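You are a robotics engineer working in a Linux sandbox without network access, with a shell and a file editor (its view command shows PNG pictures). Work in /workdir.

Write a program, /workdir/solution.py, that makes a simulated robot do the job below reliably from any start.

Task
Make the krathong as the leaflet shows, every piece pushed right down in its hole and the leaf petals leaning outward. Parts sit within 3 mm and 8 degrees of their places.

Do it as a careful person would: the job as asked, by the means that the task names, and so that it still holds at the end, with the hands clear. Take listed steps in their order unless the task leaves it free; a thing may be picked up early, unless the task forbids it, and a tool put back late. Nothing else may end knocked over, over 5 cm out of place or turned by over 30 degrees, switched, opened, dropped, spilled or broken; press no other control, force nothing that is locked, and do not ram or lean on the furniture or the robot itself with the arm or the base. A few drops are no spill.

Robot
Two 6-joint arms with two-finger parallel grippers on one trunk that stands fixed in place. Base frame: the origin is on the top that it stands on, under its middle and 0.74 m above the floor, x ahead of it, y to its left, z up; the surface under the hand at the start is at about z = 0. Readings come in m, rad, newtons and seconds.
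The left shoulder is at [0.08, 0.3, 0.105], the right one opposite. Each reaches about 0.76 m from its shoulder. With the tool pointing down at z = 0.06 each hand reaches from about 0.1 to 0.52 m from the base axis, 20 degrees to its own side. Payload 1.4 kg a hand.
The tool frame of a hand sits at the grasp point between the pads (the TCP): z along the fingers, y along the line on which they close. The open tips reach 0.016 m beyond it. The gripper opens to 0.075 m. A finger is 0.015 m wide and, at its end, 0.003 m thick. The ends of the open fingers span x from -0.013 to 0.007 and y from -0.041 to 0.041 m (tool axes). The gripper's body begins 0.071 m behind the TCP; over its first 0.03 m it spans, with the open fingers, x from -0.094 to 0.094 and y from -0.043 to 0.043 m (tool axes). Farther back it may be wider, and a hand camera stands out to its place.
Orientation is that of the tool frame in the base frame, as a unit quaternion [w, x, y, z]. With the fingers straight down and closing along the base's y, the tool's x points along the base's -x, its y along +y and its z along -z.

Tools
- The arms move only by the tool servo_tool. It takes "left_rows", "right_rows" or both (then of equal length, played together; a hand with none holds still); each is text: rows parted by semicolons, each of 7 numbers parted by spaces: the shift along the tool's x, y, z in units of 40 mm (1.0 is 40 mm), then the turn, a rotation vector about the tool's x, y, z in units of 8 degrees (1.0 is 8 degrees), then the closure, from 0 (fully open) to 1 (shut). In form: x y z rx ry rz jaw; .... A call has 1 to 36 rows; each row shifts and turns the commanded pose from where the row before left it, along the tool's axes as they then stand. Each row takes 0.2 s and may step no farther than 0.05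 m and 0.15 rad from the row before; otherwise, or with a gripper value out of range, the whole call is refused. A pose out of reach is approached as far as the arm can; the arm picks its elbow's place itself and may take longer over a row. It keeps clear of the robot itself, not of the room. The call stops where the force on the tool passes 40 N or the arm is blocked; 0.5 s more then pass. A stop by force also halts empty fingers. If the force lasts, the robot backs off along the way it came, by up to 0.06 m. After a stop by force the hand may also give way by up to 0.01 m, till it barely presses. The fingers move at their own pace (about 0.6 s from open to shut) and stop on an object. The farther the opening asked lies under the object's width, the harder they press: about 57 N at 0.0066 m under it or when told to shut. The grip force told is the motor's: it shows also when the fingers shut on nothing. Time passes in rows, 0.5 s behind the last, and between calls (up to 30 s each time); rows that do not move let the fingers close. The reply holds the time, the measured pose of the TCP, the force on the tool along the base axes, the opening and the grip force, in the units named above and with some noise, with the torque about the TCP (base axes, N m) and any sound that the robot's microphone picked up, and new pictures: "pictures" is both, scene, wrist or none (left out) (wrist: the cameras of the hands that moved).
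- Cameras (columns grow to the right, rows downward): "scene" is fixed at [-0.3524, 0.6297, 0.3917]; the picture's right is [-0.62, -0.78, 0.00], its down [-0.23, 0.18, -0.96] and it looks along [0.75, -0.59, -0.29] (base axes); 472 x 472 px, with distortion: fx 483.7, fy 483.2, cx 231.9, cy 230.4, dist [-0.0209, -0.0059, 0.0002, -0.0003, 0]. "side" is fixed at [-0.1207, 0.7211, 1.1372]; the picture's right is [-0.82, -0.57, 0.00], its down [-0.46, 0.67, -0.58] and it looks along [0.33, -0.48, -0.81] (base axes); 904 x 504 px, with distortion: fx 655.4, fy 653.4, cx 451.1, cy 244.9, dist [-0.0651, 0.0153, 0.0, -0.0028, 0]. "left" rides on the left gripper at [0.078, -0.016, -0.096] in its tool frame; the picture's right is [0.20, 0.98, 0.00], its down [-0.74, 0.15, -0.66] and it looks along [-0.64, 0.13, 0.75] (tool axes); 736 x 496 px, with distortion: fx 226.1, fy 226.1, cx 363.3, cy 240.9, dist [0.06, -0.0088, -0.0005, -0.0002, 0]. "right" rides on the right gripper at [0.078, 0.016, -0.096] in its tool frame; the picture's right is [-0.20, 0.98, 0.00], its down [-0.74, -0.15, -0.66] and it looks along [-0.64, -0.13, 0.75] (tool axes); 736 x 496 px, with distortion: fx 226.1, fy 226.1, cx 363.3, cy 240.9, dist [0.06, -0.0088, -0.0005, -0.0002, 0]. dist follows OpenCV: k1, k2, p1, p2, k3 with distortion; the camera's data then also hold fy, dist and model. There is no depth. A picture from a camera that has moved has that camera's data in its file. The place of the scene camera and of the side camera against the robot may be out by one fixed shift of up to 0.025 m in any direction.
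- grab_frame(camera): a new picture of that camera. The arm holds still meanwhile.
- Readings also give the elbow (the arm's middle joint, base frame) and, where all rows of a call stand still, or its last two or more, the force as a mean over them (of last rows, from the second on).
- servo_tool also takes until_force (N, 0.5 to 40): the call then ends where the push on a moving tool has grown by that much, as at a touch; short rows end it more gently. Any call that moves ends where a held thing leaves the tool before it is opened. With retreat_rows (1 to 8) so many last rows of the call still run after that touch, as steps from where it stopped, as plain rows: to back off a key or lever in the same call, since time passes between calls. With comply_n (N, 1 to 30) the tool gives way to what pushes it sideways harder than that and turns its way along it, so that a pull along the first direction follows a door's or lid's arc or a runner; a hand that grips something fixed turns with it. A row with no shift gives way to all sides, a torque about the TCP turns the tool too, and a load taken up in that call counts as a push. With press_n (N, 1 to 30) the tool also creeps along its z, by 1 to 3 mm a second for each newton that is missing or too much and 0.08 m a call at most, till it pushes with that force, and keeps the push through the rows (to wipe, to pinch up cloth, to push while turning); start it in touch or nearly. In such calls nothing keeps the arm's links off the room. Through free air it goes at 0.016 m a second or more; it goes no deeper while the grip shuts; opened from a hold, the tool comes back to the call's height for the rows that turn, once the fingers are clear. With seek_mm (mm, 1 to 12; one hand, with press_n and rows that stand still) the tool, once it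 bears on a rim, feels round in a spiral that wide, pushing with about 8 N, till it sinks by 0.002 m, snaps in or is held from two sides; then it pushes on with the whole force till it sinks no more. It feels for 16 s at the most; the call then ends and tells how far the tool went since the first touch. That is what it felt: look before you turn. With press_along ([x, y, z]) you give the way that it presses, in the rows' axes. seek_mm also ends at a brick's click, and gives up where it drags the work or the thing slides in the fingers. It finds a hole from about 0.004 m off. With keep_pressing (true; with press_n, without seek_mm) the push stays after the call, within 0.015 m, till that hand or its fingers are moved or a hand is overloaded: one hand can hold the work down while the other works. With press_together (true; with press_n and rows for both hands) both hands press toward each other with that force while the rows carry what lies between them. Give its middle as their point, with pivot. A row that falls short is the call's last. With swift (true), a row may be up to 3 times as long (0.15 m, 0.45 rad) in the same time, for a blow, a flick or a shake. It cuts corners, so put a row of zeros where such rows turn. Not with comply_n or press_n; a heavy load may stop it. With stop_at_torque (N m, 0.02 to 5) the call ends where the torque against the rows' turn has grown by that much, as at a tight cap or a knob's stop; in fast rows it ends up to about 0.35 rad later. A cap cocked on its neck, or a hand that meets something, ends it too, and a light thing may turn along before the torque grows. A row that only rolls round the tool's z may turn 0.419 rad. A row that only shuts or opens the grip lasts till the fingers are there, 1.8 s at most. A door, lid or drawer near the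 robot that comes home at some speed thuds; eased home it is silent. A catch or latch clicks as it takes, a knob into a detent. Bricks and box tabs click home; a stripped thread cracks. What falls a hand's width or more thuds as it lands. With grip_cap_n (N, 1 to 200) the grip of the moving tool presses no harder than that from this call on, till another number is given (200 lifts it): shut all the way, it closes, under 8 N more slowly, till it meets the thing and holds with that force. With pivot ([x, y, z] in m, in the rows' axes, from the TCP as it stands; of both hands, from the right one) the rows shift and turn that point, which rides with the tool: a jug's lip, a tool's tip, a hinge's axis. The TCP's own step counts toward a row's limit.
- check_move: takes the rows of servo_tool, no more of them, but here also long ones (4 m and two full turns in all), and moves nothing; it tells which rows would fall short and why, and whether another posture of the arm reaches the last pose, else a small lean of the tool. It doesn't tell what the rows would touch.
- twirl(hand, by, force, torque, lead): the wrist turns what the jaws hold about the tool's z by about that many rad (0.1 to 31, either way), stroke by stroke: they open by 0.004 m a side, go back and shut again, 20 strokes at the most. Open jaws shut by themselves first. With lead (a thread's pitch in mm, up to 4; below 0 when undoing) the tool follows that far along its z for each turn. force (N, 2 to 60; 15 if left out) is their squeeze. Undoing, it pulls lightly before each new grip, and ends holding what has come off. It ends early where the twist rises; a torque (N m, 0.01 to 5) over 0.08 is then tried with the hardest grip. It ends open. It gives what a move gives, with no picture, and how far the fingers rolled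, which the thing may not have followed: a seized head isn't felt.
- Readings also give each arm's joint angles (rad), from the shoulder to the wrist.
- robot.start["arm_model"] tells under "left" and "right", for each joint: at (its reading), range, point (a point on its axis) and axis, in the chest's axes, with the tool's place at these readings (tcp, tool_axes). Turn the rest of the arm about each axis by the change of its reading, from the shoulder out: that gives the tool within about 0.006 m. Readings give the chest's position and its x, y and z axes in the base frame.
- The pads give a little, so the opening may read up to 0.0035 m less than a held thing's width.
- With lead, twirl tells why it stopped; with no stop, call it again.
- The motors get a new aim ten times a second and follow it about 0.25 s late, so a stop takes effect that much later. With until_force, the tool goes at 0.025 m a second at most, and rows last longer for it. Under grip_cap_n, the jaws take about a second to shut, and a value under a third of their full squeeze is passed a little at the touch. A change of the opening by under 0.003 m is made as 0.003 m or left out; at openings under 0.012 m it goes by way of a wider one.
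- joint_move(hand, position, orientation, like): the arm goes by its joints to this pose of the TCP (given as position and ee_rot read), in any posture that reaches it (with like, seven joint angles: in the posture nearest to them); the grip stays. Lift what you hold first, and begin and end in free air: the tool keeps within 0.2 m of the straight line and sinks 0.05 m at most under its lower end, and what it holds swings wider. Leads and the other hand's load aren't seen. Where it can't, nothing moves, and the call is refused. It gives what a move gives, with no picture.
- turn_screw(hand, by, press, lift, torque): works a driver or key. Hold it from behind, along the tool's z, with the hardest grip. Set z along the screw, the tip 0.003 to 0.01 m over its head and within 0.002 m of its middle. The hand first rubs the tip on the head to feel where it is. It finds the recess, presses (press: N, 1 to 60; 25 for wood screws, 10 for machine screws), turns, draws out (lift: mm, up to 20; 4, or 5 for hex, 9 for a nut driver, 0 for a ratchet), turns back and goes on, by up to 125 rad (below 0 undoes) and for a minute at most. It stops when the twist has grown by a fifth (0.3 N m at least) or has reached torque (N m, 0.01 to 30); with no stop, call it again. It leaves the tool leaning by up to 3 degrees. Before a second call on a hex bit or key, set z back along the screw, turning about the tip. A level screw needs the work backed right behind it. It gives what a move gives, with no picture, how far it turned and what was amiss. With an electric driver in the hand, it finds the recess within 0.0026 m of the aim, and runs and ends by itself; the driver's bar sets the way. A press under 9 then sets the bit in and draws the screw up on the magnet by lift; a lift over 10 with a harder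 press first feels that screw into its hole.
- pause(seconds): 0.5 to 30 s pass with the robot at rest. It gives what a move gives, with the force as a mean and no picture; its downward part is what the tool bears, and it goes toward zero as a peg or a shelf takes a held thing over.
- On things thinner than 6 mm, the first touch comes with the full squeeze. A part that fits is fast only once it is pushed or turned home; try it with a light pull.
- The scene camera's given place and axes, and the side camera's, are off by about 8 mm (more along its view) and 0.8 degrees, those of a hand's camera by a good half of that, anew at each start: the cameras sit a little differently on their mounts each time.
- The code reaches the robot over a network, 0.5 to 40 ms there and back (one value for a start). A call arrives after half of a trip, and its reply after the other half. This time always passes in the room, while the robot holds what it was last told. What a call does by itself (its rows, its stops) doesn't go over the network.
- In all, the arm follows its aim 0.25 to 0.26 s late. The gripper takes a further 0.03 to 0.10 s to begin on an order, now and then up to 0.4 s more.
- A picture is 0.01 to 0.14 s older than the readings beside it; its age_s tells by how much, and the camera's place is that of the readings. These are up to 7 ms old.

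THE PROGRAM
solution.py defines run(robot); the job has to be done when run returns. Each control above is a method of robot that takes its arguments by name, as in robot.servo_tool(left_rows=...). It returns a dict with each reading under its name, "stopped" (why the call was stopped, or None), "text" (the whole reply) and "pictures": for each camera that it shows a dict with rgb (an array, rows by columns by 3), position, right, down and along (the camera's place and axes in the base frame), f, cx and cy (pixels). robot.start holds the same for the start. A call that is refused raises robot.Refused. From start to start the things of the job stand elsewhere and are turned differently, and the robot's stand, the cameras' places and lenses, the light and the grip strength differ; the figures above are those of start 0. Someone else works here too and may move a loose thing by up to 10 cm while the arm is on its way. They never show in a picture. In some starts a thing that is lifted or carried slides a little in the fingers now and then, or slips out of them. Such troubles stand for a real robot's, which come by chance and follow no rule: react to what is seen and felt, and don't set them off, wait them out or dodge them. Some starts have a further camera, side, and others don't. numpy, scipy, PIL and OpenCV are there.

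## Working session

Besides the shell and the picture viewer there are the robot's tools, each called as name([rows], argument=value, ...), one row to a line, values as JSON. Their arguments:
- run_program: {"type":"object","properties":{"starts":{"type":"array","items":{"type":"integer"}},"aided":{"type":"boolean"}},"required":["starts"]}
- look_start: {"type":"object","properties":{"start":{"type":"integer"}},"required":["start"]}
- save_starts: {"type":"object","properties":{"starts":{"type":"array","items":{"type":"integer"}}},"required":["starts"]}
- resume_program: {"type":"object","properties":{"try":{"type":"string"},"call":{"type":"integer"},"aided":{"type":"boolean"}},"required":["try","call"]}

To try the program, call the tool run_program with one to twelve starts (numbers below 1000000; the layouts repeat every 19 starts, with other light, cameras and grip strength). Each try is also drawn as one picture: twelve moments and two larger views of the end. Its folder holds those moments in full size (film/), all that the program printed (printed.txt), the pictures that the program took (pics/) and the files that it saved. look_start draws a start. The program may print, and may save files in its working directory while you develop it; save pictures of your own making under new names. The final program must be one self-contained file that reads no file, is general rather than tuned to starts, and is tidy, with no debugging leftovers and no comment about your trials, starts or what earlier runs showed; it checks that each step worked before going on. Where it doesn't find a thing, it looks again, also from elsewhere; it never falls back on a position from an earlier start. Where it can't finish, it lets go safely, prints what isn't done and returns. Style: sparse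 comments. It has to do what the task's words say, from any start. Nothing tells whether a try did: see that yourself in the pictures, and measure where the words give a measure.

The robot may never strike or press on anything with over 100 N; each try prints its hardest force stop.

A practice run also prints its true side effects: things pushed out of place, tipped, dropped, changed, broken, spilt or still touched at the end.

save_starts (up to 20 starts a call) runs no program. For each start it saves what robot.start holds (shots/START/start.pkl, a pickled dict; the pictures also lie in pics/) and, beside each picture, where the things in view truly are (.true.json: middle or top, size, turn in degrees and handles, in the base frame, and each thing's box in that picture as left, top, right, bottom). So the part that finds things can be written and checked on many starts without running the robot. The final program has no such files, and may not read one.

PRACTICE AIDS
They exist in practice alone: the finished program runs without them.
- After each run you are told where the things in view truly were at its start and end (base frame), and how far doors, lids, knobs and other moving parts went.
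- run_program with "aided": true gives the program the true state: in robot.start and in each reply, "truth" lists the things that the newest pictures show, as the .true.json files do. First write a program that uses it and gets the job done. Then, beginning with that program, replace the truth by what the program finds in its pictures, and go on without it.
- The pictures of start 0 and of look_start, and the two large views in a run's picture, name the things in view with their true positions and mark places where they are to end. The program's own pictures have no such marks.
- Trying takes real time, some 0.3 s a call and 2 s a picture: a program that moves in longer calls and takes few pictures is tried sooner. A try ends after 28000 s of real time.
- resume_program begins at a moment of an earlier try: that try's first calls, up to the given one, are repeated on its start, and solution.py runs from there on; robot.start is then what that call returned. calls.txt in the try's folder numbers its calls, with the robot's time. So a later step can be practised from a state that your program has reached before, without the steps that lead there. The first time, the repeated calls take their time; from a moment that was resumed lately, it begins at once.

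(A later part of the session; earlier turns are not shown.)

```bash
cd /workdir && cat prog/d_rig.py prog/j_job.py
```

```text
# ---------------------------------------------------------------- the arms

OPEN = 75 * MM
ROOM, FAR = 10 * MM, 35 * MM
PARK, ALOFT = np.array([[0, -0.35, 1.6, 1.3, 1.57, 0], [0, -0.25, 0.9, 1.3, 1.57, 0]])
# How far the hand may go for a turn of each joint.
LEVERS = np.array([0.45, 0.45, 0.35, 0.25, 0.2, 0.12])
SHAKE = 0.012 * np.array([1, 1, -1.4, 0.8, -1, 1])
# What the readings may be out by: joint zeros, the foot's pose, the camera's pose on the hand, and sag.
ERROR_SPREAD = np.r_[DEG * np.array([1, 1, 1, 4, 4, 2]), [12 * MM] * 3, [DEG] * 3, [6 * MM] * 3, [0.5 * DEG] * 3,
                     [0.3 * DEG] * 4]


class Arm:
    def __init__(self, hand, start):
        self.hand, self.error, self.held = hand, np.zeros(len(ERROR_SPREAD)), None
        self.gains = np.ones(3, np.float32)
        # Near its present posture: how a picture has corrected the pose, and how far the aim must lead the tool.
        self.drift, self.lead = np.eye(4), np.zeros(3)
        self.read(start)
        self.aim, self.asked = self.q, OPEN
        picture = start['pictures'][hand]
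        self.lens = Lens(picture)
        self.given_mount = inv(fk(hand, self.q)) @ camera_pose(picture)

    def read(self, reply):
        angles = np.delete(reply[self.hand + '_joint angles'], 2)
        finer = ik(self.hand, pose(fk(self.hand, angles)[:3, :3], reply[self.hand + '_position']))
        self.q = finer if np.abs(finer - angles).max() < 0.01 else angles
        self.width, self.squeeze = reply[self.hand + '_grip_width'], reply[self.hand + '_gripper_force']

    def offsets(self, q, error):
        fore = q[..., 1] + q[..., 2] - np.pi / 2
        sag = np.zeros(np.shape(q))
        sag[..., 1] = error[18] * np.sin(q[..., 1]) + error[19] * np.cos(fore)
        sag[..., 2] = error[20] * np.cos(fore)
        sag[..., 3] = error[21] * np.cos(fore + q[..., 3])
        return error[:6] + sag

    def stand(self, error):
        return self.drift @ pose(p=foot(self.hand)) @ twist(error[6:12]) @ pose(p=-foot(self.hand))

    def mount(self, error=None):
        return self.given_mount @ twist((self.error if error is None else error)[12:18])

    def tool(self, q=None, error=None):
        """Where the tool truly is at these readings."""
        q, error = self.q if q is None else q, self.error if error is None else error
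        return self.stand(error) @ fk(self.hand, q + self.offsets(q, error))

    def joints(self, T):
        """The readings at which the tool truly is at these poses."""
        q = ik(self.hand, inv(self.stand(self.error)) @ T)
        return q - self.offsets(q - self.error[:6], self.error)

    def balls(self, q, width, load=None):
        """Centres and radii of balls that fill the arm: the links first, then the hand and its load."""
        stand, local = self.stand(self.error), hand_balls(self.hand, width, load)
        tool, points = chain(self.hand, q + self.offsets(q, self.error))
        up = np.cross(points[:, 4] - points[:, 3], np.cross(EZ, points[:, 0] - foot(self.hand)))
        corner = points[:, 1] + 0.035 * unit(points[:, 2] - points[:, 1] + 0.2 * (points[:, 1] - points[:, 0]))
        links = np.concatenate([LINK_BLEND @ points, np.stack([corner, points[:, 4] + 0.055 * unit(up)], 1)], 1)
        centres = np.concatenate([links, apply(tool, local[..., :3])], 1)
        return apply(stand, centres), np.r_[LINK_RADII, hand_balls(self.hand, 0, load)[:, 3]]

    def blockers(self, joints=5):
        """The arm as it hides things from a camera, up to a joint or whole."""
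        points = np.vstack([foot(self.hand), chain(self.hand, self.q + self.offsets(self.q, self.error))[1][:joints]])
        links = [Solid(np.vstack([a + 0.04 * BEVELS, b + 0.04 * BEVELS])) for a, b in zip(points, points[1:])]
        motor = Shape([Solid(lathe([(0.033, -0.08), (0.033, -0.2)], 8) - CRANK * EX),
                       Solid(box((0, -0.034, -0.122), (0.104, 0.01, -0.09)) * [1, SIDE[self.hand], 1])])
        hand = [Thing(motor, self.tool()), Thing(gripper(self.width), self.tool())]
        return [Thing(Shape(links), self.stand(self.error))] + hand * (joints == 5)


def link_balls():
    ends = np.eye(5)
    blend = [(1 - s) * ends[a] + s * ends[a + 1] for a, count in enumerate((6, 2, 5, 2)) for s in np.arange(count) / count]
    return np.array(blend + [ends[4]]), MM * np.array([60] + [48] * 5 + [55] * 2 + [45] * 5 + [52] * 3 + [55, 48])


LINK_BLEND, LINK_RADII = link_balls()
LINKS = len(LINK_RADII)


class Balls:
    """An arm as an obstacle."""

    def __init__(self, centres, radii):
        self.centres, self.radii = centres, radii
        self.points = np.vstack([centres - radii[:, None], centres + radii[:, None]])

    def distance(self, P):
        parts = np.array_split(P, len(P) // 4000 + 1)
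        return np.concatenate([(cdist(part, self.centres) - self.radii).min(1) for part in parts])


def gaps(centres, radii, things):
    """The gap between each ball and the nearest thing or the table, up to FAR."""
    flat, r = centres.reshape(-1, 3), np.broadcast_to(radii, centres.shape[:-1]).ravel()
    out = np.minimum(flat[:, 2] - r, FAR)
    low = np.flatnonzero(flat[:, 2] - r < 0.15 + FAR)
    for thing in things:
        T = thing.T
        corners = apply(T, thing.shape.points)
        a, b = corners.min(0), corners.max(0)
        near = low if b[2] < 0.15 else np.arange(len(flat))
        for k in (1, 0, 2):
            near = near[np.abs(flat[near, k] - (a[k] + b[k]) / 2) - r[near] < (b[k] - a[k]) / 2 + FAR]
        if len(near):
            out[near] = np.minimum(out[near], thing.shape.distance(apply(inv(T), flat[near])) - r[near])
    return out.reshape(centres.shape[:-1])


def rod_distance(P, a, b):
    t = (((P - a) * (b - a)).sum(-1) / ((b - a) ** 2).sum(-1)).clip(0, 1)
    return norm(P - a - t[..., None] * (b - a))


def own_gaps(hand, q, balls):
    """The gaps between a hand's balls and the zones round the robot's body, which it keeps out of by its readings."""
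    tool, points = chain(hand, q)
    P, R1 = apply(tool, balls[..., :3]), turn(EZ, -SIDE[hand] * q[:, 0])
    upper = apply(pose(R1 @ turn(EY, q[:, 1]), points[:, 0]), MM * np.array([[5, 0, 41], [-63, 0, 264]]))
    plate = np.abs(np.abs(P) - MM * np.array([61.5, 300, 0])) - MM * np.array([33.5, 102, 58])
    zones = [norm(plate.clip(0)) + plate.max(-1).clip(None, 0),
             norm(P - (foot(hand) + R1 @ (MM * np.array([16, 0, 101])))[:, None]) - 52 * MM,
             rod_distance(P, upper[:, :1], upper[:, 1:]) - 40 * MM,
             norm((P + 35 * MM * EX)[..., :2]) - 40 * MM, rod_distance(P, -0.01 * EX, 0.08 * EZ - 0.01 * EX) - 62 * MM]
    return np.min(zones, 0) - balls[..., 3] + 8 * MM * (balls[..., 3] > 20 * MM)


def shortfall(reply):
    return next((text for key, text in reply.items() if 'out of reach' in key or 'fall short' in key), None)


class Rig:
    """Moves the arms round what is known to be on the table."""

    def __init__(self, robot):
        self.robot = robot
        self.left, self.right = Arm('left', robot.start), Arm('right', robot.start)
        self.arms = (self.left, self.right)

    def other(self, arm):
        return self.right if arm is self.left else self.left

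    def obstacles(self):
        raise NotImplementedError

    def load(self, arm):
        return None

    def as_obstacle(self, arm, q=None, width=None, margin=14 * MM):
        centres, radii = arm.balls((arm.q if q is None else q)[None], arm.width if width is None else width,
                                   self.load(arm))
        return Thing(Balls(centres[0], radii + margin))

    def room(self, arm, q, width, things, load=None, each=False):
        """The least gap between the arm, in each of these postures, and the things or the robot itself."""
        centres, radii = arm.balls(q, width, load)
        out = gaps(centres[:, 2:], radii[2:], things)
        own = own_gaps(arm.hand, q, hand_balls(arm.hand, width, load))
        # With its wrist over its foot, an arm can't follow the rows.
        ahead = ((centres[:, LINKS - 3] - foot(arm.hand)) * polar(-SIDE[arm.hand] * q[:, 0])).sum(1) - 0.05
        out = np.minimum(np.minimum(out[:, LINKS - 2:], own), np.minimum(out[:, :LINKS - 2].min(1), ahead)[:, None])
        return out if each else out.min(1)

    def rows(self, arm, path, width):
        T = fk(arm.hand, np.vstack([arm.aim, path]))
        steps = untwist(inv(T[:-1]) @ T[1:]) / np.repeat([40 * MM, 8 * DEG], 3)
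        return ';'.join(' '.join('%.6f' % v for v in [*step, 1 - width / OPEN]) for step in steps)

    def take(self, reply):
        for arm in self.arms:
            arm.read(reply)
        return reply

    def aim_anew(self, arm, q):
        """Rows count from the robot's last aim; where that is in doubt, it is given outright."""
        T = fk(arm.hand, q)
        quaternion = np.roll(Rotation.from_matrix(T[:3, :3]).as_quat(), 1)
        arm.aim = q
        with contextlib.suppress(self.robot.Refused):
            self.take(self.robot.joint_move(hand=arm.hand, position=T[:3, 3].tolist(), orientation=quaternion.tolist(),
                                            like=np.insert(q, 2, 0).tolist()))

    def play(self, arm, path):
        for k in range(0, len(path), 36):
            part, lag = np.array(path[k:k + 36]), (arm.aim - arm.q).clip(-0.015, 0.015)
            rows = {arm.hand + '_rows': self.rows(arm, part, arm.asked)}
            trouble = shortfall(self.robot.check_move(**rows))
            if trouble:
                raise Setback(trouble)
            reply = self.take(self.robot.servo_tool(**rows))
            arm.aim, trouble = part[-1], reply['stopped'] or shortfall(reply)
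            if trouble:
                self.aim_anew(arm, (arm.q + lag).clip(Q_LOW, Q_HIGH))
                raise Setback(trouble)

    def grip(self, arm, width, **options):
        arm.asked = width
        self.take(self.robot.servo_tool(**{arm.hand + '_rows': self.rows(arm, [arm.aim], width)}, **options))

    def run_through(self, arm, path):
        """Follows a route through free air to its end."""
        arm.drift, arm.lead = np.eye(4), np.zeros(3)
        self.play(arm, [*path, path[-1], path[-1]])
        far, wide = gap(fk(arm.hand, arm.aim), fk(arm.hand, arm.q))
        if far > 20 * MM or wide > 0.06:
            self.aim_anew(arm, arm.aim)

    def slide(self, arm, stops, step=8 * MM, shake=0.0):
        """Goes along straight lines, bent only where a joint would pass its limit. Shaking undoes the joints' friction."""
        stops = [arm.tool(arm.aim), *shifted(np.reshape(stops, (-1, 4, 4)), arm.lead)]
        path = arm.joints(np.vstack([straight(A, B, step) for A, B in zip(stops, stops[1:])]))
        if slack(path).min() < -0.15:
            raise Setback('out of reach')
        if shake:
            path = np.vstack([path] + [path[-1]] * 8)
            k = np.arange(len(path))[::-1, None]
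            path = path + shake * SHAKE * (-1) ** k * np.minimum(k / 8, 1) * ((k <= 8) | (step < MM))
        self.play(arm, path.clip(Q_LOW, Q_HIGH))

    def settle(self, arm, T, within=0.7 * MM, point=np.zeros(3), shake=0.8):
        """Corrects the aim till the readings put this point of the tool in its place."""
        for gain in (0.7, 0.5, 0.4, 0.3):
            self.slide(arm, T, shake=shake)
            miss = apply(T, point) - apply(arm.tool(), point)
            if norm(miss * [1, 1, 0.5]) < within:
                return
            arm.lead = (arm.lead + gain * miss).clip(-8 * MM, 8 * MM)
        if norm(miss * [1, 1, 0.5]) > 6 * MM:
            raise Setback('something is in the way of the %s hand' % arm.hand)

    def raised(self, arm, q, rise):
        """A posture with the tool higher by so much, leaning outward as far as it has to."""
        T = arm.tool(q)
        axis = unit(np.cross(T[:3, 3] - foot(arm.hand), EZ))
        options = arm.joints(pose(turn(axis, DEG * np.arange(0, 60, 2)) @ T[:3, :3], T[:3, 3] + rise * EZ))
        fine = slack(options) > 0.02
        return options[np.argmax(fine)] if fine.any() else q

    def trace(self, arm, stops, things):
        """Postures at short steps through the stops, and the room at each."""
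        path = [stops[0][None]]
        for a, b in zip(stops, stops[1:]):
            n = int(np.abs(b - a) @ LEVERS / (9 * MM)) + 1
            path.append(a + (b - a) * np.arange(1, n + 1)[:, None] / n)
        path = np.vstack(path)
        return path, self.room(arm, path, max(arm.asked, arm.width), things, self.load(arm))

    def stops(self, arm, ends, things, patience):
        """Postures between which the arm keeps clear: over the top if that does, else by trees grown from both ends."""
        least = np.minimum(self.room(arm, ends, max(arm.asked, arm.width), things, self.load(arm)), ROOM) - 1.5 * MM

        def reach(*stops):
            path, room = self.trace(arm, stops, things)
            tight = room < (least + 0.05 * np.abs(path[:, None] - ends) @ LEVERS).min(1).clip(None, ROOM)
            return not tight.any(), path[max(np.argmax(np.r_[tight, True]) - 1, 0)]

        def nearest(tree, q):
            return min(tree, key=lambda branch: np.abs(branch[-1] - q) @ LEVERS)

        for attempt in range(14):
            rises = RNG.uniform(0.01, 0.07 if attempt < 7 else 0.2, 2)
            stops = [ends[0], *[self.raised(arm, q, rise) for q, rise in zip(ends, rises) if attempt], ends[1]]
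            if reach(*stops)[0]:
                return stops
        trees = [[[end]] for end in ends]
        for attempt in range(patience):
            own, far = trees[attempt % 2], trees[1 - attempt % 2]
            aim = own[RNG.integers(len(own))][-1]
            aim = self.raised(arm, aim, RNG.uniform(0, 0.1)) + RNG.normal(0, 0.3 * RNG.random() ** 2, 6) / LEVERS * 0.6
            branch = nearest(own, aim)
            tip = reach(branch[-1], aim.clip(Q_LOW + 0.03, Q_HIGH - 0.03))[1]
            if np.abs(tip - branch[-1]).max() > 0.02:
                own.append(branch + [tip])
                other = nearest(far, tip)
                if reach(tip, other[-1])[0]:
                    found = (own[-1] + other[::-1])[::-1 if attempt % 2 else 1]
                    stops, k = found[:1], 0
                    while k < len(found) - 1:
                        k = next(n for n in range(len(found) - 1, k, -1) if n == k + 1 or reach(found[k], found[n])[0])
                        stops.append(found[k])
                    return stops
        return None

    def route(self, arm, goal, things, patience=500):
        """Rows to the goal that keep clear of the things and the other arm; short ones where it is tight."""
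        ends, other = np.array([arm.aim, goal]), self.as_obstacle(self.other(arm))
        centres, radii = arm.balls(ends, max(arm.asked, arm.width), self.load(arm))
        other.shape.radii -= np.clip(ROOM - min((other.distance(each) - radii).min() for each in centres), 0, 14 * MM)
        things = things + [other]
        stops = self.stops(arm, ends, things, patience)
        if stops is None:
            return None
        path, room = self.trace(arm, stops, things)
        T = fk(arm.hand, path)
        far, wide = gap(T[:-1], T[1:])
        way = np.r_[0, np.cumsum(np.maximum(far, 0.3 * wide))]
        pace = np.minimum(1.1 * ndimage.minimum_filter1d(room, 5), 12 * MM + 0.6 * (way[-1] - way)).clip(8 * MM, 38 * MM)
        ticks = np.r_[0, np.cumsum(np.diff(way) / pace[1:])]
        at = np.linspace(0, ticks[-1], int(ticks[-1]) + 2)[1:]
        return np.stack([np.interp(at, ticks, angles) for angles in path.T], -1)

    def travel(self, arm, goal, make_way=False, patience=500):
        """Goes to a posture; the other arm makes way if it may and has to."""
        if np.isnan(goal).any():
            raise Setback('out of reach')
        other, goal, path = self.other(arm), goal.clip(Q_LOW + 0.01, Q_HIGH - 0.01), None
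        arm.drift, arm.lead = np.eye(4), np.zeros(3)
        for aside in [other.q, PARK, ALOFT][:3 if make_way else 1]:
            last = aside is ALOFT or not make_way
            if path is None and (last or self.apart(arm, goal, other, aside) > 6 * ROOM):
                if aside is not other.q:
                    with contextlib.suppress(Setback):
                        self.travel(other, aside)
                path = self.route(arm, goal, self.obstacles(), patience if last else 80)
        if path is None:
            raise Setback('no clear way for the %s arm' % arm.hand)
        self.run_through(arm, path)

    def apart(self, arm, q, other, other_q):
        (a, ra), (b, rb) = arm.balls(q[None], OPEN), other.balls(other_q[None], OPEN)
        return (cdist(a[0], b[0]) - ra[:, None] - rb).min()

    def look(self, arm, hiding=()):
        other = self.other(arm)
        for _ in range(3):
            picture = self.robot.grab_frame(camera=arm.hand)['pictures'][arm.hand]
            if gap(camera_pose(picture), fk(arm.hand, arm.q) @ arm.given_mount)[1] < 0.22 * DEG:
                break
            self.grip(arm, arm.asked)
        return View(arm, picture['rgb'], [*arm.blockers(3), *other.blockers(), *hiding])

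    def viewpoints(self, arm, targets, distance, elevation, most=250, also=()):
        """Clear postures from which the hand's camera has one of the targets in its picture."""
        count, targets = 30000, np.atleast_2d(targets)
        targets = targets[RNG.integers(len(targets), size=count)]
        pitch, yaw, roll = RNG.uniform([0.2, -1, -2], [2.1, 1, 2], (count, 3)).T
        R = (turn(EZ, heading(targets - foot(arm.hand)) + RNG.normal(0, 0.3, count)) @ turn(EY, pitch)
             @ turn(EZ, yaw) @ turn(EX, roll) @ TOOL_AT_REST @ arm.mount()[:3, :3])
        spot = np.c_[RNG.uniform([-0.9, -0.8], [0.9, 0.1], (count, 2)), np.ones(count)]
        ray = (R @ unit(spot)[..., None])[..., 0]
        k = np.abs(np.arcsin(-ray[:, 2]) / DEG - np.mean(elevation)) < np.ptp(elevation) / 2
        q = arm.joints(pose(R, targets - RNG.uniform(*distance, (count, 1)) * ray)[k] @ inv(arm.mount()))
        q = q[slack(q) > 0.04][:most]
        if not len(q):
            return q
        things = [*self.obstacles(), self.as_obstacle(self.other(arm)), *also]
        return q[self.room(arm, q, arm.asked, things, self.load(arm)) > ROOM + 2 * MM]

    def in_sight(self, arm, q, points, margin=15):
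        """Which points the camera has in its picture, past its own fingers, in each posture."""
        local = apply(inv(arm.tool(q)), points)
        mount = arm.mount()
        seen = arm.lens.covers(apply(inv(mount), local), margin)
        seen[seen] = ~gripper(arm.asked).crossed(mount[:3, 3], local[seen], 3 * MM)
        return seen



# ---------------------------------------------------------------- the job

class Job(Worker):
    """Works through the leaflet, and looks again whenever the map is in doubt."""

    def count_seated(self):
        for piece in list(self.loose):
            for k in self.free_holes(piece.kind):
                if piece.quality > SURE[piece.kind] - 0.1 and in_place(piece.kind, inv(self.hole(k)) @ piece.T):
                    self.seat(piece, k)

    def look_again(self):
        """Maps the table anew."""
        self.park()
        self.unseen = [block((0.14, -0.8, 0), (0.7, 0.7, 0.15))] * self.stale
        try:
            views = [view for arm in self.arms for view in self.sweep(arm, 7)]
            matches = self.align(views)
            if self.gone(matches, self.base):
                above = []
                for arm in self.arms:
                    above += self.survey(arm, apply(self.base.T, ring(0.1)), 2, (0.26, 0.34), above)
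                self.trace_base(above)
                views += above
            if any(self.gone(matches, rack) for rack in self.racks):
                self.racks = [locate_rack([view for view in views if view.arm is arm], arm.hand) or rack
                              for arm, rack in zip(self.arms, self.racks)]
        finally:
            self.unseen = []
        self.stale = False
        self.search(views)

    def clear_doubts(self, kind):
        for piece in [piece for piece in self.loose if not piece.sure and piece.kind == kind]:
            for radius in (0.06, 0.13):
                if self.missing(kind):
                    self.look_closer(piece.centre, radius)
        if self.missing(kind) and not any(piece.kind == kind and piece.sure for piece in self.loose):
            self.look_again()
        self.count_seated()

    def work_on(self, kind):
        """Does the next step for this kind of piece."""
        if self.stale:
            self.look_again()
        for arm in self.arms:
            if arm.held:
                return self.carry_on(arm)
        self.clear_doubts(kind)
        if not self.free_holes(kind):
            return None
        pieces, outlook = [piece for piece in self.loose if piece.kind == kind], self.outlook(kind)
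        plan = self.choose(pieces, outlook)
        if not plan or plan.risk > 4.5:
            for piece in [plan.piece] if plan else pieces:
                shove = piece.sure and self.plan_shove(piece, outlook)
                if shove and (not plan or shove.cost < 2 * plan.risk - 4):
                    return self.shove(shove)
        if not plan:
            raise Setback('no %s can be taken' % kind)
        return self.pick(plan)

    def attempted(self, step, *arguments):
        """Tells whether a step worked; if not, the hands are taken clear and its pose is shunned from then on."""
        self.attempt = None
        try:
            step(*arguments)
            return True
        except (Setback, self.robot.Refused, ValueError, IndexError) as why:
            print('Setback:', why)
        self.failed += [self.attempt] * (self.attempt is not None)
        for arm in self.arms:
            if self.room(arm, arm.q[None], arm.width, self.obstacles(), self.load(arm))[0] < 6 * MM:
                with contextlib.suppress(Setback, self.robot.Refused):
                    self.withdraw(arm, 30 * MM)
        return False

    def let_go(self):
        for arm in self.arms:
            for _ in range(3):
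                if arm.held:
                    self.attempted(self.lay_down, arm, self.outlook(arm.held.kind))

    def set_kind(self, kind):
        setbacks = 0
        for _ in range(4 * len(self.free_holes(kind)) + 14):
            if not self.free_holes(kind) or setbacks > 7:
                break
            done = len(self.seated)
            setbacks += not self.attempted(self.work_on, kind)
            setbacks *= len(self.seated) <= done
        self.let_go()

    def set_all(self):
        for _ in range(3):
            for kind in COUNTS:
                self.set_kind(kind)
            seated = set(self.seated)
            if self.stale:
                self.attempted(self.look_again)
            if self.attempted(self.inspect, sorted(seated)) and seated == set(self.seated):
                break

    def make(self):
        if any(self.attempted(self.look_around) for _ in range(3)):
            self.set_all()
        any(self.attempted(self.park) for _ in range(3))
        for kind in COUNTS:
            if self.free_holes(kind):
                print('Not done: %d of %d %s holes are not filled' % (len(self.free_holes(kind)), COUNTS[kind], kind))
        if len(self.seated) == len(HOLES):
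            print('The krathong is made.')


def run(robot):
    Job(robot).make()
```

```bash
cd /workdir && cat prog/h_plan.py
```

```text
# ---------------------------------------------------------------- ways to hold a piece

class Grip:
    """The part of a piece that is taken by its sides, and the point by which it is swung (y and z, in mm)."""

    def __init__(self, start, end, lever, width, play, force):
        self.line = along(MM * np.array([0, *start]), MM * np.array([0, *end]), 1.5 * MM)
        self.lever, self.width, self.force = MM * np.array([0, *lever]), width * MM, force
        self.wide, self.slack = (width + play) * MM, max(width + 4, 14) * MM


GRIPS = {'petal': Grip((0.2, 2), (2.8, 26), (10.3, 46), 46.5, 8, 3),
         'marigold': Grip((0, 10), (0, 22), (0, -10), 36, 16, 2), 'amaranth': Grip((0, 9), (0, 20), (0, -10), 25, 16, 1),
         'candle': Grip((0, 44), (0, 56), (0, 10), 12.8, 12, 8), 'incense': Grip((0, 66), (0, 80), (0, 35), 3.6, 16, 8)}
PAD, NOSE = np.array([-0.5 * MM, 0, FINGER[0, 0]]), MM * np.array([1, 0, 12.5])
HOVER, DEPTH, TIP = 40 * MM, 16.4 * MM, -16.4 * MM * EZ
# Where two fingers stand astride an end of a lying piece to shove it: y and z of the place, and their opening.
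FORKS = {'petal': MM * np.array([[0, -5, 28], [10, 48, 26]]), 'marigold': MM * np.array([[0, 0, 18]]),
         'amaranth': MM * np.array([[0, -1, 14]])}
# What it costs to upright a piece in the fingers, and to lay it down and take it again.
UPRIGHTING, DETOUR, HOPELESS = 1.5, 6.0, 7.0
# The farther a part of the hand is from its tips, the more room it wants.
MARGINS = np.minimum(0.06 * norm(hand_balls('left', 0)[:, :3] - PAD), 5 * MM)


def beyond(excess):
    """A cost that rises steeply past a limit."""
    return 3 * np.maximum(excess, 0) / MM


def crowding(room, weight=1.0):
    near = np.exp(-(room - MARGINS).clip(-5 * MM) / (2.5 * MM)).sum(-1)
    return weight * np.log1p(0.1 * near) + beyond(-(room - 0.3 * MARGINS).min(-1) - 0.7 * MM)


def strain(q, least=0.03):
    """The cost of joints near their limits, and of a stretched arm, which holds its aim badly."""
    stretch = np.exp((Q_LOW[2] - np.nan_to_num(q[..., 2]).clip(Q_LOW[2])) / 0.3)
    return 0.5 * np.exp(-(slack(q) - least).clip(0) / 0.08) + 60 * (least - slack(q)).clip(0) + 1.2 * stretch


def ball_gaps(balls, T, thing):
    P = apply(T, balls[..., :3])
    return thing.distance(P.reshape(-1, 3)).reshape(P.shape[:-1]) - balls[..., 3]


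def in_pads(P):
    """How far points in the tool's frame lie inside the pads' outline."""
    x, z = P[..., 0], P[..., 2]
    back = np.interp(-z, -FINGER[:, 0], FINGER[:, 1])
    return np.min([FINGER[0, 0] - z, FINGER_FRONT - x, 0.8 * (x - back), z + 0.03], 0)


def frailty(kind, T):
    """The cost of a shallow hold on a piece at these poses in the tool's frame."""
    grip = GRIPS[kind]
    hold = np.min([np.sort(in_pads(apply(T, grip.line + s * grip.width / 2 * EX)))[:, -3:].mean(1) for s in (-1, 1)], 0)
    return 1.2 * np.exp(-hold.clip(0) / (2.5 * MM)) + beyond(MM - hold)


def grasp_cost(kind, G, width):
    """What speaks against tool poses G in the piece's frame, closing along its x from this opening."""
    grip, shape, back = GRIPS[kind], piece_shape(kind), inv(G)
    free = ball_gaps(hand_balls('left', width), G, shape).min(1)
    wider = shape.rows[np.abs(shape.rows[:, 0, 0]) > grip.width / 2 + MM, 0]
    foul = in_pads(apply(back, wider)).max(1, initial=-1.0)
    shy = 3 * MM if kind in FLOWERS else 1.5 * MM
    middle, askew = apply(back, grip.line.mean(0)), 1 - G[:, 0, 1] ** 2
    # A flower that is to be swung comes part way out of the fingers.
    short = (kind in FLOWERS) * (1 - G[:, 2, 2] ** 2) * (middle[:, 2] - 3 * MM).clip(0) / (12 * MM)
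    return (frailty(kind, back) + 2 * np.exp(-free.clip(0) / shy) + beyond(MM - free)
            + 2 * np.exp(foul.clip(None, 0) / (1.5 * MM)) + beyond(foul + MM) + 9 * askew
            + (middle[:, 1] / (6 * MM)) ** 2 + short)


@functools.lru_cache(None)
def grasps(kind):
    """Square grasps from all sides, each at the best place on the part, and their costs."""
    grip = GRIPS[kind]
    depth, face, lean = map(np.ravel, np.meshgrid(MM * np.array([2.5, 5, 9, 12]), (1, -1), DEG * np.arange(-180, 180, 7.5)))
    R = turn(EX, lean) @ frame(-EZ, face[:, None] * EY)
    G = pose(R, grip.line[:, None] - (R @ (PAD - depth[:, None] * EZ)[..., None])[..., 0])
    cost = np.array([grasp_cost(kind, each, grip.wide) for each in G])
    cost += (norm(grip.line - grip.line.mean(0))[:, None] / 0.025) ** 2
    G, cost = G[cost.argmin(0), np.arange(len(R))], cost.min(0)
    return G[cost < 3], cost[cost < 3]


def spins(kind):
    """Turns about a piece's axis that leave it the same."""
    return pose(turn(EZ, DEG * np.arange(0, 1 if kind == 'petal' else 180, 15)))


# How the pieces lie on a bare table: either face up.
RESTS = {kind: turn(EX, DEG * np.array(tilts)) for kind, tilts in (
    ('petal', (107, -78)), ('marigold', (57, -57)), ('amaranth', (69, -69)), ('candle', (90, -90)), ('incense', (90, -90)))}


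def from_above(R, G):
    """Which grasps can be made on a piece that lies like this."""
    return G[:, :3, 2] @ R[2] < -0.66


def squared(kind, G):
    """Tool poses in the frame of a round piece, with that frame turned so that they close along its x."""
    return G if kind == 'petal' else pose(turn(EZ, -heading(G[..., :3, 1]))) @ G


def aligned(kind, T):
    """A piece's pose in the tool's frame once the fingers have shut: in their middle and, but for a flower, square."""
    middle, x = GRIPS[kind].line.mean(0), T[:3, 0] * np.sign(T[1, 0])
    R = T[:3, :3] if kind in FLOWERS else turn(unit(np.cross(x, EY)), np.arccos(min(x[1], 1))) @ T[:3, :3]
    return pose(R, apply(T, middle) * [1, 0, 1] - R @ middle)


def lean(T):
    """The angle, about the line between the fingers, by which a held piece's axis points past the wrist."""
    return np.arctan2(T[..., 0, 2], -T[..., 2, 2])


def swung(kind, T, angle, pushed=True):
    """A held piece's pose once its lean is less by this angle. Pushed, it swings about the far side of the pinch."""
    line = apply(T, GRIPS[kind].line)
    depth = in_pads(line)
    pinch = line[depth > min(depth.max() - MM, 0)].mean(0)
    pivot = pose(p=pinch + pushed * 5 * MM * unit(pinch - apply(T, GRIPS[kind].lever)))
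    return pivot @ pose(turn(EY, angle)) @ inv(pivot) @ T


def pushing(kind, T, swing, R, parts):
    """Poses of the other hand, in the holding one's frame, as its shut tips come near, swing the piece and draw back."""
    spots, ahead = (apply(swung(kind, T, swing * each), GRIPS[kind].lever) for each in (parts, parts + 0.01))
    R = turn(EY, swing * (parts - 0.5) / 2) @ R[..., None, :, :]
    ways = unit(ahead - spots)
    arc = pose(R, spots - 6 * MM * ways - R @ NOSE)
    near, off = shifted(arc[..., :1, :, :], -10 * MM * ways[0]), shifted(arc[..., -1:, :, :], -4 * MM * ways[-1])
    return np.concatenate([backed(near, 30 * MM), near, arc, off, backed(off, HOVER)], -3)


@functools.lru_cache(None)
def piece_balls(kind):
    balls = []
    for solid in piece_shape(kind).solids:
        P = lattice(solid.points.min(0), solid.points.max(0), MM)
        inside = -solid.distance(P)
        while (inside > 0).any():
            k = inside.argmax()
            balls.append([*P[k], inside[k] + MM])
            inside[norm(P - P[k]) < inside[k] + 6 * MM] = 0
    return np.array(balls)


def load_of(kind, T):
    balls = piece_balls(kind)
    return np.c_[apply(T, balls[:, :3]), balls[:, 3]]


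class Planner(Scout):
    """Chooses grasps, holes, and places to lay a piece down for a better grasp."""

    def __init__(self, robot):
        super().__init__(robot)
        self.failed = []

    def load(self, arm):
        return load_of(arm.held.kind, arm.held.node.T) if arm.held else None

    def free_holes(self, kind):
        return [k for k, (name, _) in enumerate(HOLES) if name == kind and k not in self.seated]

    def hole(self, k):
        return self.base.T @ HOLES[k][1]

    def in_hole(self, piece):
        tip = apply(piece.T, -14 * MM * EZ)[None]
        return piece.T[2, 2] > 0.9 and any(holder.distance(tip)[0] < -2 * MM for holder in self.holders())

    def rate(self, arm, T, width, things, rise=None, limit=HOPELESS):
        """What it costs to stand at these tool poses, to come and go along the fingers, and to rise so far."""
        shape, T = T.shape[:-2], T.reshape(-1, 4, 4)
        stands = [(T, 0.03, 1), (backed(T, 0.012), -0.02, 0.3), (backed(T, HOVER), -0.14, 0.3)]
        stands += [] if rise is None else [(shifted(T, rise), 0.01, 0.3)]
        cost, postures, width = np.zeros(len(T)), [], np.broadcast_to(width, shape).ravel()
        for poses, least, weight in stands:
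            postures.append(arm.joints(poses))
            cost += strain(postures[-1], least) * (0.4 + 0.6 * weight)
        for q, (_, _, weight) in zip(postures, stands):
            k = cost < limit
            if k.any():
                cost[k] += crowding(self.room(arm, q[k].clip(Q_LOW, Q_HIGH), width[k], things, each=True), weight)
        for old in self.failed:
            far, wide = gap(T, old)
            cost += 1.5 * np.exp(-far / 0.03 - wide / 0.4)
        return np.where(cost < limit, cost, np.inf).reshape(shape)

    def rate_setting(self, arm, kind, G, k, limit=3.5):
        """The cost of setting a piece in a hole, for each of these grasps and each turn about its axis."""
        balls = load_of(kind, self.hole(k))
        cost = self.rate(arm, self.hole(k) @ spins(kind) @ G[:, None], GRIPS[kind].slack,
                         self.obstacles(self.seated.get(k)), (DEPTH + 12 * MM) * EZ, limit)
        covered = gaps(balls[:, :3], balls[:, 3], self.loose).min() < -MM
        blind = unit(apply(G, arm.mount()[:3, 3]) - TIP)[:, 2] > 0.75
        return cost + (2 * (1 + G[:, 2, 2]) + 0.4 * blind + DETOUR * covered)[:, None]

    def outlook(self, kind):
        """For each arm and square grasp, the cost of setting; and how much each free hole is needed for other pieces."""
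        (G, cost), holes = grasps(kind), self.free_holes(kind)
        leans, faces = lean(inv(G)), G[:, 0, 1] > 0
        swings = np.abs(leans[:, None] - leans)
        uprighting = np.where((faces[:, None] == faces) & (np.abs(leans[:, None]) < 150 * DEG),
                              UPRIGHTING + (swings / (95 * DEG)) ** 4, np.inf)
        tables = {}
        for arm in self.arms:
            direct = np.transpose([self.rate_setting(arm, kind, G, k).min(1) + 0.5 * cost for k in holes])
            tables[arm] = np.minimum(direct, (uprighting[..., None] + direct).min(1))
        demand = np.zeros(len(holes))
        for piece in self.loose:
            if piece.kind == kind == 'petal':
                usable = from_above(piece.T[:3, :3], G)
                reaches = np.any([tables[arm][usable & (slack(arm.joints(piece.T @ G)) > 0.05)].min(0, initial=9) < DETOUR
                                  for arm in self.arms], 0)
                demand += reaches / max(reaches.sum(), 1)
        return SimpleNamespace(holes=holes, demand=2 * demand,
                               costs={arm: (table + 2 * demand).min(1) for arm, table in tables.items()})

    def onward(self, kind, arm, outlook):
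        """What is still to pay once the arm has a piece, for each square grasp."""
        awkward = np.min([grasps(kind)[0][:, :3, 2] @ R[2] for R in RESTS[kind]], 0) + 0.75
        return np.minimum(outlook.costs[arm], outlook.demand.min() + DETOUR + 6 * awkward.clip(0))

    def plan_pick(self, piece, arm, outlook, rounds, near=None, but=None):
        """The best way for this arm to take the piece: square grasps first, then small changes to them."""
        kind, others = piece.kind, self.obstacles(but or piece)
        grip, square, onward = GRIPS[kind], grasps(kind)[0], self.onward(kind, arm, outlook)
        rise = (DEPTH + 3 * MM) * piece.T[:3, 2] if self.in_hole(piece) else None
        weights = np.array([1, 1, 1, 20])

        def judge(T, width):
            cost = self.rate(arm, T, width, others, rise, 90)
            k = np.flatnonzero(np.isfinite(cost))
            G = squared(kind, inv(piece.T) @ T[k])
            cost[k] += grasp_cost(kind, G, width[k]) if len(k) else 0
            total = cost.copy()
            total[k] += onward[cdist((G * weights).reshape(-1, 16), (square * weights).reshape(-1, 16)).argmin(1)]
            return cost, total

        if near:
            T, width = (piece.T @ near.G)[None], np.array([near.width])
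        else:
            skews = turn(EZ, DEG * np.array([0, -18, 18] * (kind == 'petal') or [0]))
            turns = spins(kind) @ pose(p=grip.line.mean(0)) @ pose(skews) @ pose(p=-grip.line.mean(0))
            T = (piece.T @ turns[:, None] @ square).reshape(-1, 4, 4)
            T = T[T[:, 2, 2] < -0.3]
            width = np.full(len(T), grip.wide)
        cost, total = judge(T, width)
        for scale in np.geomspace(0.6 if near else 1.5, 0.25, rounds):
            best = np.argsort(total)[:24]
            k = np.repeat(best[np.isfinite(total[best])], 16)
            if not len(k):
                break
            moves = scale * RNG.normal(size=(len(k), 6)) * np.repeat([1.5 * MM, 7 * DEG], 3) * (RNG.random((len(k), 6)) < 0.6)
            moves[::16] = 0
            T = T[k] @ pose(p=PAD) @ twist(moves) @ pose(p=-PAD)
            width = (width[k] + moves[:, 1] * RNG.normal(0, 2, len(k))).clip(grip.slack, grip.wide + 8 * MM)
            cost, total = judge(T, width)
            keep = total.reshape(-1, 16).argmin(1) + np.arange(0, len(k), 16)
            T, width, cost, total = T[keep], width[keep], cost[keep], total[keep]
        k = total.argmin()
        lifted = load_of(kind, shifted(piece.T, 8 * MM * EZ))
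        covered = gaps(lifted[:, :3], lifted[:, 3], [other for other in self.loose if other is not piece]).min() < -MM
        ease = 0.7 * (kind == 'petal' and rise is not None)
        return SimpleNamespace(piece=piece, arm=arm, G=inv(piece.T) @ T[k], width=width[k], outlook=outlook, risk=cost[k],
                               onward=np.nan_to_num(total[k]) - cost[k], cost=total[k] + ease + 3 * covered + 3 * (not piece.sure))

    def choose(self, pieces, outlook):
        """The cheapest way to take one of these pieces; None if there is no safe one."""
        rough = [self.plan_pick(piece, arm, outlook, 0) for piece in pieces for arm in self.arms]
        best = None
        for plan in sorted((plan for plan in rough if np.isfinite(plan.cost)), key=lambda plan: plan.cost):
            if best and (plan.cost - 0.9 * plan.risk > best.cost or best.risk < 2.2):
                continue
            plan = self.plan_pick(plan.piece, plan.arm, outlook, 4 if plan.risk < 2 else 12)
            if plan.risk < HOPELESS and (not best or plan.cost < best.cost):
                best = plan
        return best

    def plan_shove(self, piece, outlook):
        """A straight shove that takes a lying piece to where the fingers have room; None if there is no such."""
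        kind, things, count = piece.kind, self.obstacles(piece), 6000
        if kind not in FORKS or abs(piece.T[2, 2]) > 0.7:
            return None
        forks = FORKS[kind][RNG.integers(len(FORKS[kind]), size=count)]
        bend, length = RNG.normal(0, 15 * DEG, count), RNG.uniform(0.02, 0.2, count)
        ways = polar(heading(piece.T[:, 2]) + np.pi * (forks[:, 1] > 0.03) + bend)
        across = np.cross(EZ, ways)
        contact = apply(piece.T, np.c_[np.zeros(count), forks[:, :2]])
        starts = contact + RNG.uniform(-3 * MM, 3 * MM, (count, 1)) * across
        parts = np.linspace(0, 1, 7)
        spots = starts[:, None] + np.outer(length, parts)[..., None] * ways[:, None]
        places = (pose(turn(EZ, bend), spots.swapaxes(0, 1)) @ pose(p=-contact) @ piece.T).swapaxes(0, 1)
        # The piece must not run into anything, and ends within reach with room beside it.
        rims, beside = (np.vstack([GRIPS[kind].line[::5] + s * (GRIPS[kind].width / 2 + more) * EX for s in (-1, 1)])
                        for more in (0, 8 * MM))
        rims = np.vstack([rims, TIP, piece.shape.solids[-1].centre])
        sunk = (clearance(apply(piece.T, rims), things).clip(None, 0) - clearance(apply(places[:, 1:], rims), things)).max((1, 2))
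        free = clearance(apply(places[:, -1], beside) + 8 * MM * EZ, things).min(1)
        far = np.min([norm(apply(places[:, -1], piece.shape.hull.centre) - foot(hand)) for hand in SIDE], 0)
        cost = (beyond(sunk - 2 * MM) / 3 + 3 * np.exp(-free.clip(0) / (4 * MM)) + 8 * length + (bend / (25 * DEG)) ** 2
                + 60 * (np.abs(far - 0.3) - 0.16).clip(0))
        k = np.repeat(np.argsort(cost)[:150], 30)
        pitch, roll, sink = RNG.normal(0, 30 * DEG, len(k)), RNG.normal(0, 9 * DEG, len(k)), RNG.uniform(0, 7 * MM, len(k))
        R = turn(across[k], pitch) @ turn(ways[k], roll) @ frame(-EZ, RNG.choice([-1, 1], (len(k), 1)) * ways[k])
        tips = np.concatenate([spots[k, :1] - 8 * MM * ways[k, None], spots[k, 2::2]], 1) - sink[:, None, None] * EZ
        paths = pose(R[:, None], tips - (R @ PAD)[:, None])
        cost = cost[k] + 2 * np.exp(-sink / (2 * MM)) + (roll / (15 * DEG)) ** 2 + (pitch / (60 * DEG)) ** 2
        options = []
        for arm in self.arms:
            total = cost + strain(arm.joints(paths)).max(1)
            n = np.argsort(total)[:min(500, (total < 12).sum())]
            if len(n):
                total = cost[n] + self.rate(arm, paths[n], forks[k[n], 2:], things, limit=12).max(1)
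                total += beyond(MM - ball_gaps(hand_balls(arm.hand, forks[k[n], 2]), paths[n, 0], piece).min(1))
                options += [SimpleNamespace(piece=piece, arm=arm, path=paths[m], width=forks[k[m], 2], end=places[k[m], -1], cost=each)
                            for m, each in zip(n, total) if each < 12]
        options = sorted(options, key=lambda plan: plan.cost)[:8]
        for plan in options:
            moved = Piece(kind, plan.end)
            plan.cost += min(self.plan_pick(moved, arm, outlook, 0, but=piece).risk for arm in self.arms)
        return min((plan for plan in options if plan.cost < 20), key=lambda plan: plan.cost, default=None)

    def plan_setting(self, arm, outlook, T):
        """For each of these poses of the held piece in the fingers, the cost of the best hole, that hole, and the turn."""
        kind = arm.held.kind
        cost = np.stack([self.rate_setting(arm, kind, inv(T), k, 5.5) + demand
                         for k, demand in zip(outlook.holes, outlook.demand)], 1)
        best = [np.unravel_index(each.argmin(), each.shape) for each in cost]
        return [SimpleNamespace(cost=each[n, m], hole=outlook.holes[n], spin=spins(kind)[m]) for each, (n, m) in zip(cost, best)]

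    def rate_pushes(self, arm, swing):
        """Ways to turn the other hand for a push on the held piece, and their costs."""
        kind, T, parts = arm.held.kind, arm.held.node.T, np.linspace(0, 1, 3)
        way = np.diff(apply(swung(kind, T, swing * parts[::2]), GRIPS[kind].lever), axis=0)
        R = frame(unit(way) + RNG.normal(0, 0.7, (600, 3)), RNG.normal(size=(600, 3)))
        path, pusher = pushing(kind, T, swing, R, parts), hand_balls(self.other(arm).hand, 0)
        holder = hand_balls(arm.hand, arm.width)
        shank = pusher[norm(pusher[:, :3] - NOSE) > 9 * MM]
        cost = (1 - R[:, :, 2] @ unit(way[0])) + 0.6 * (kind != 'petal') * (1 - np.abs(R[:, 1, 0]))
        for n, part in zip((4, 2, 3, 1, 0, 6), (1, 0, 0.5, 0, 0, 1)):
            k = np.flatnonzero(cost < 5)
            hands = ball_gaps(pusher, path[k, n], Balls(holder[:, :3], holder[:, 3])).min(1)
            free = ball_gaps(shank, path[k, n], Thing(arm.held.shape, swung(kind, T, swing * part))).min(1)
            cost[k] += 6 * np.exp(-hands.clip(0) / (3 * MM)) + beyond(3 * MM - hands) + beyond(MM - free)
        k = np.argsort(cost)[:min(40, (cost < 4).sum())]
        return R[k], path[k][:, [0, 2, 4, 6]], cost[k]

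    def plan_meeting(self, arm, swing):
        """Where the hands meet, low over the table, so that the other one can swing the held piece."""
        helper, things, count = self.other(arm), self.obstacles(), 5000
        R, paths, costs = self.rate_pushes(arm, swing)
        if not len(R):
            return None
        spots = RNG.uniform((0.15, -0.3, 0.08), (0.5, 0.3, 0.3), (count, 3))
        pitch, yaw, roll = RNG.uniform([-0.6, -1.3, -2], [2, 1.3, 2], (count, 3)).T
        T = pose(turn(EZ, heading(spots - foot(arm.hand))) @ turn(EY, pitch) @ turn(EZ, yaw) @ turn(EX, roll) @ TOOL_AT_REST, spots)
        q = arm.joints(T)
        over_base = np.exp(-(norm((spots - self.base.T[:3, 3])[:, :2]) / 0.1) ** 4)
        cost = strain(q, 0.1) + 8 * spots[:, 2] + 0.7 * over_base
        k = np.argsort(cost)[:1500]
        k = k[self.room(arm, np.nan_to_num(q[k]), arm.width, things, self.load(arm)) > 2 * ROOM][:600]
        others = helper.joints(T[k, None, None] @ paths)
        cost = cost[k, None] + costs + strain(others, 0.08).max(-1)
        n, m = np.arange(len(k)), (cost + RNG.random(cost.shape)).argmin(1)
        q, others, cost = q[k], others[n, m].clip(Q_LOW, Q_HIGH), cost[n, m]
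        for n in np.argsort(cost)[:(cost < 10).sum()]:
            (a, ra), (b, rb) = arm.balls(q[n][None], arm.width), helper.balls(others[n], 0)
            apart = np.min([cdist(a[0], each) for each in b], 0) - ra[:, None] - rb
            if min(apart[:LINKS].min(), apart[:, :LINKS].min()) > 25 * MM and self.room(helper, others[n], 0, things).min() > 2 * ROOM:
                return SimpleNamespace(q=q[n], R=R[m[n]], swing=swing, cost=cost[n])
        return None

    def plan_upright(self, arm, outlook, limit):
        """How to swing the held piece in the fingers, so that setting it costs less than the limit; None if there is no way."""
        kind, T = arm.held.kind, arm.held.node.T
        swings = lean(T) - DEG * np.arange(-48, 49, 8)
        ends = swung(kind, T, swings)
        setting = np.array([plan.cost for plan in self.plan_setting(arm, outlook, ends)]) + 2 * frailty(kind, ends)
        cost = 0.6 * setting + 0.4 * ndimage.maximum_filter1d(setting, 3).clip(None, setting + 4) + 0.4 * np.abs(swings)
        for k in np.argsort(cost)[:5]:
            for most in (100 * DEG, 50 * DEG) if setting[k] + UPRIGHTING < limit and abs(swings[k]) > 6 * DEG else ():
                plan = self.plan_meeting(arm, swings[k].clip(-most, most))
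                if plan:
                    return plan
        return None

    def plan_rest(self, arm, outlook):
        """A tool pose at which to lay the held piece on a free part of the table, where it is best taken again."""
        kind, count, things = arm.held.kind, 12000, self.obstacles()
        shape, G = piece_shape(kind), grasps(kind)[0]
        spots = RNG.uniform((0.13, -0.5, 0.01), (0.52, 0.5, 0.01), (count, 3))
        free = np.min([thing.distance(spots) for thing in things], 0) - shape.hull.radius
        spots, free = spots[free > 0], free[free > 0]
        rests = turn(EZ, RNG.uniform(-np.pi, np.pi, len(spots))) @ RESTS[kind][RNG.integers(2, size=len(spots))]
        errors = RNG.normal(0, 1, (len(spots), 3)) * RNG.random((len(spots), 1)) * DEG * np.array([22, 0, 14])

        def lying(R):
            heights = -(R[:, 2] @ shape.points.T).min(1, keepdims=True)
            return pose(R, (spots - R @ shape.hull.centre) * [1, 1, 0] + heights * EZ)

        T = shifted(lying(rests @ rot(errors)), MM * EZ) @ inv(arm.held.node.T)
        cost = (norm(errors) / (18 * DEG)) ** 2 + 3 * np.exp(-free / 0.02) + strain(arm.joints(T)) + 9 * (T[:, 2, 2] > -0.55)
        places, best = lying(rests), (np.inf, None)
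        for k in np.argsort(cost + RNG.random(len(cost)))[:80]:
            total = cost[k] + self.rate(arm, T[k], GRIPS[kind].wide, things)
            if total < best[0]:
                usable = from_above(rests[k], G)
                again = [self.rate(each, places[k] @ G[usable], GRIPS[kind].wide, things)
                         + np.minimum(outlook.costs[each][usable], DETOUR) for each in self.arms]
                best = min(best, (total + min(np.min(again), 2 * DETOUR), T[k]), key=lambda option: option[0])
        return best[1]
```

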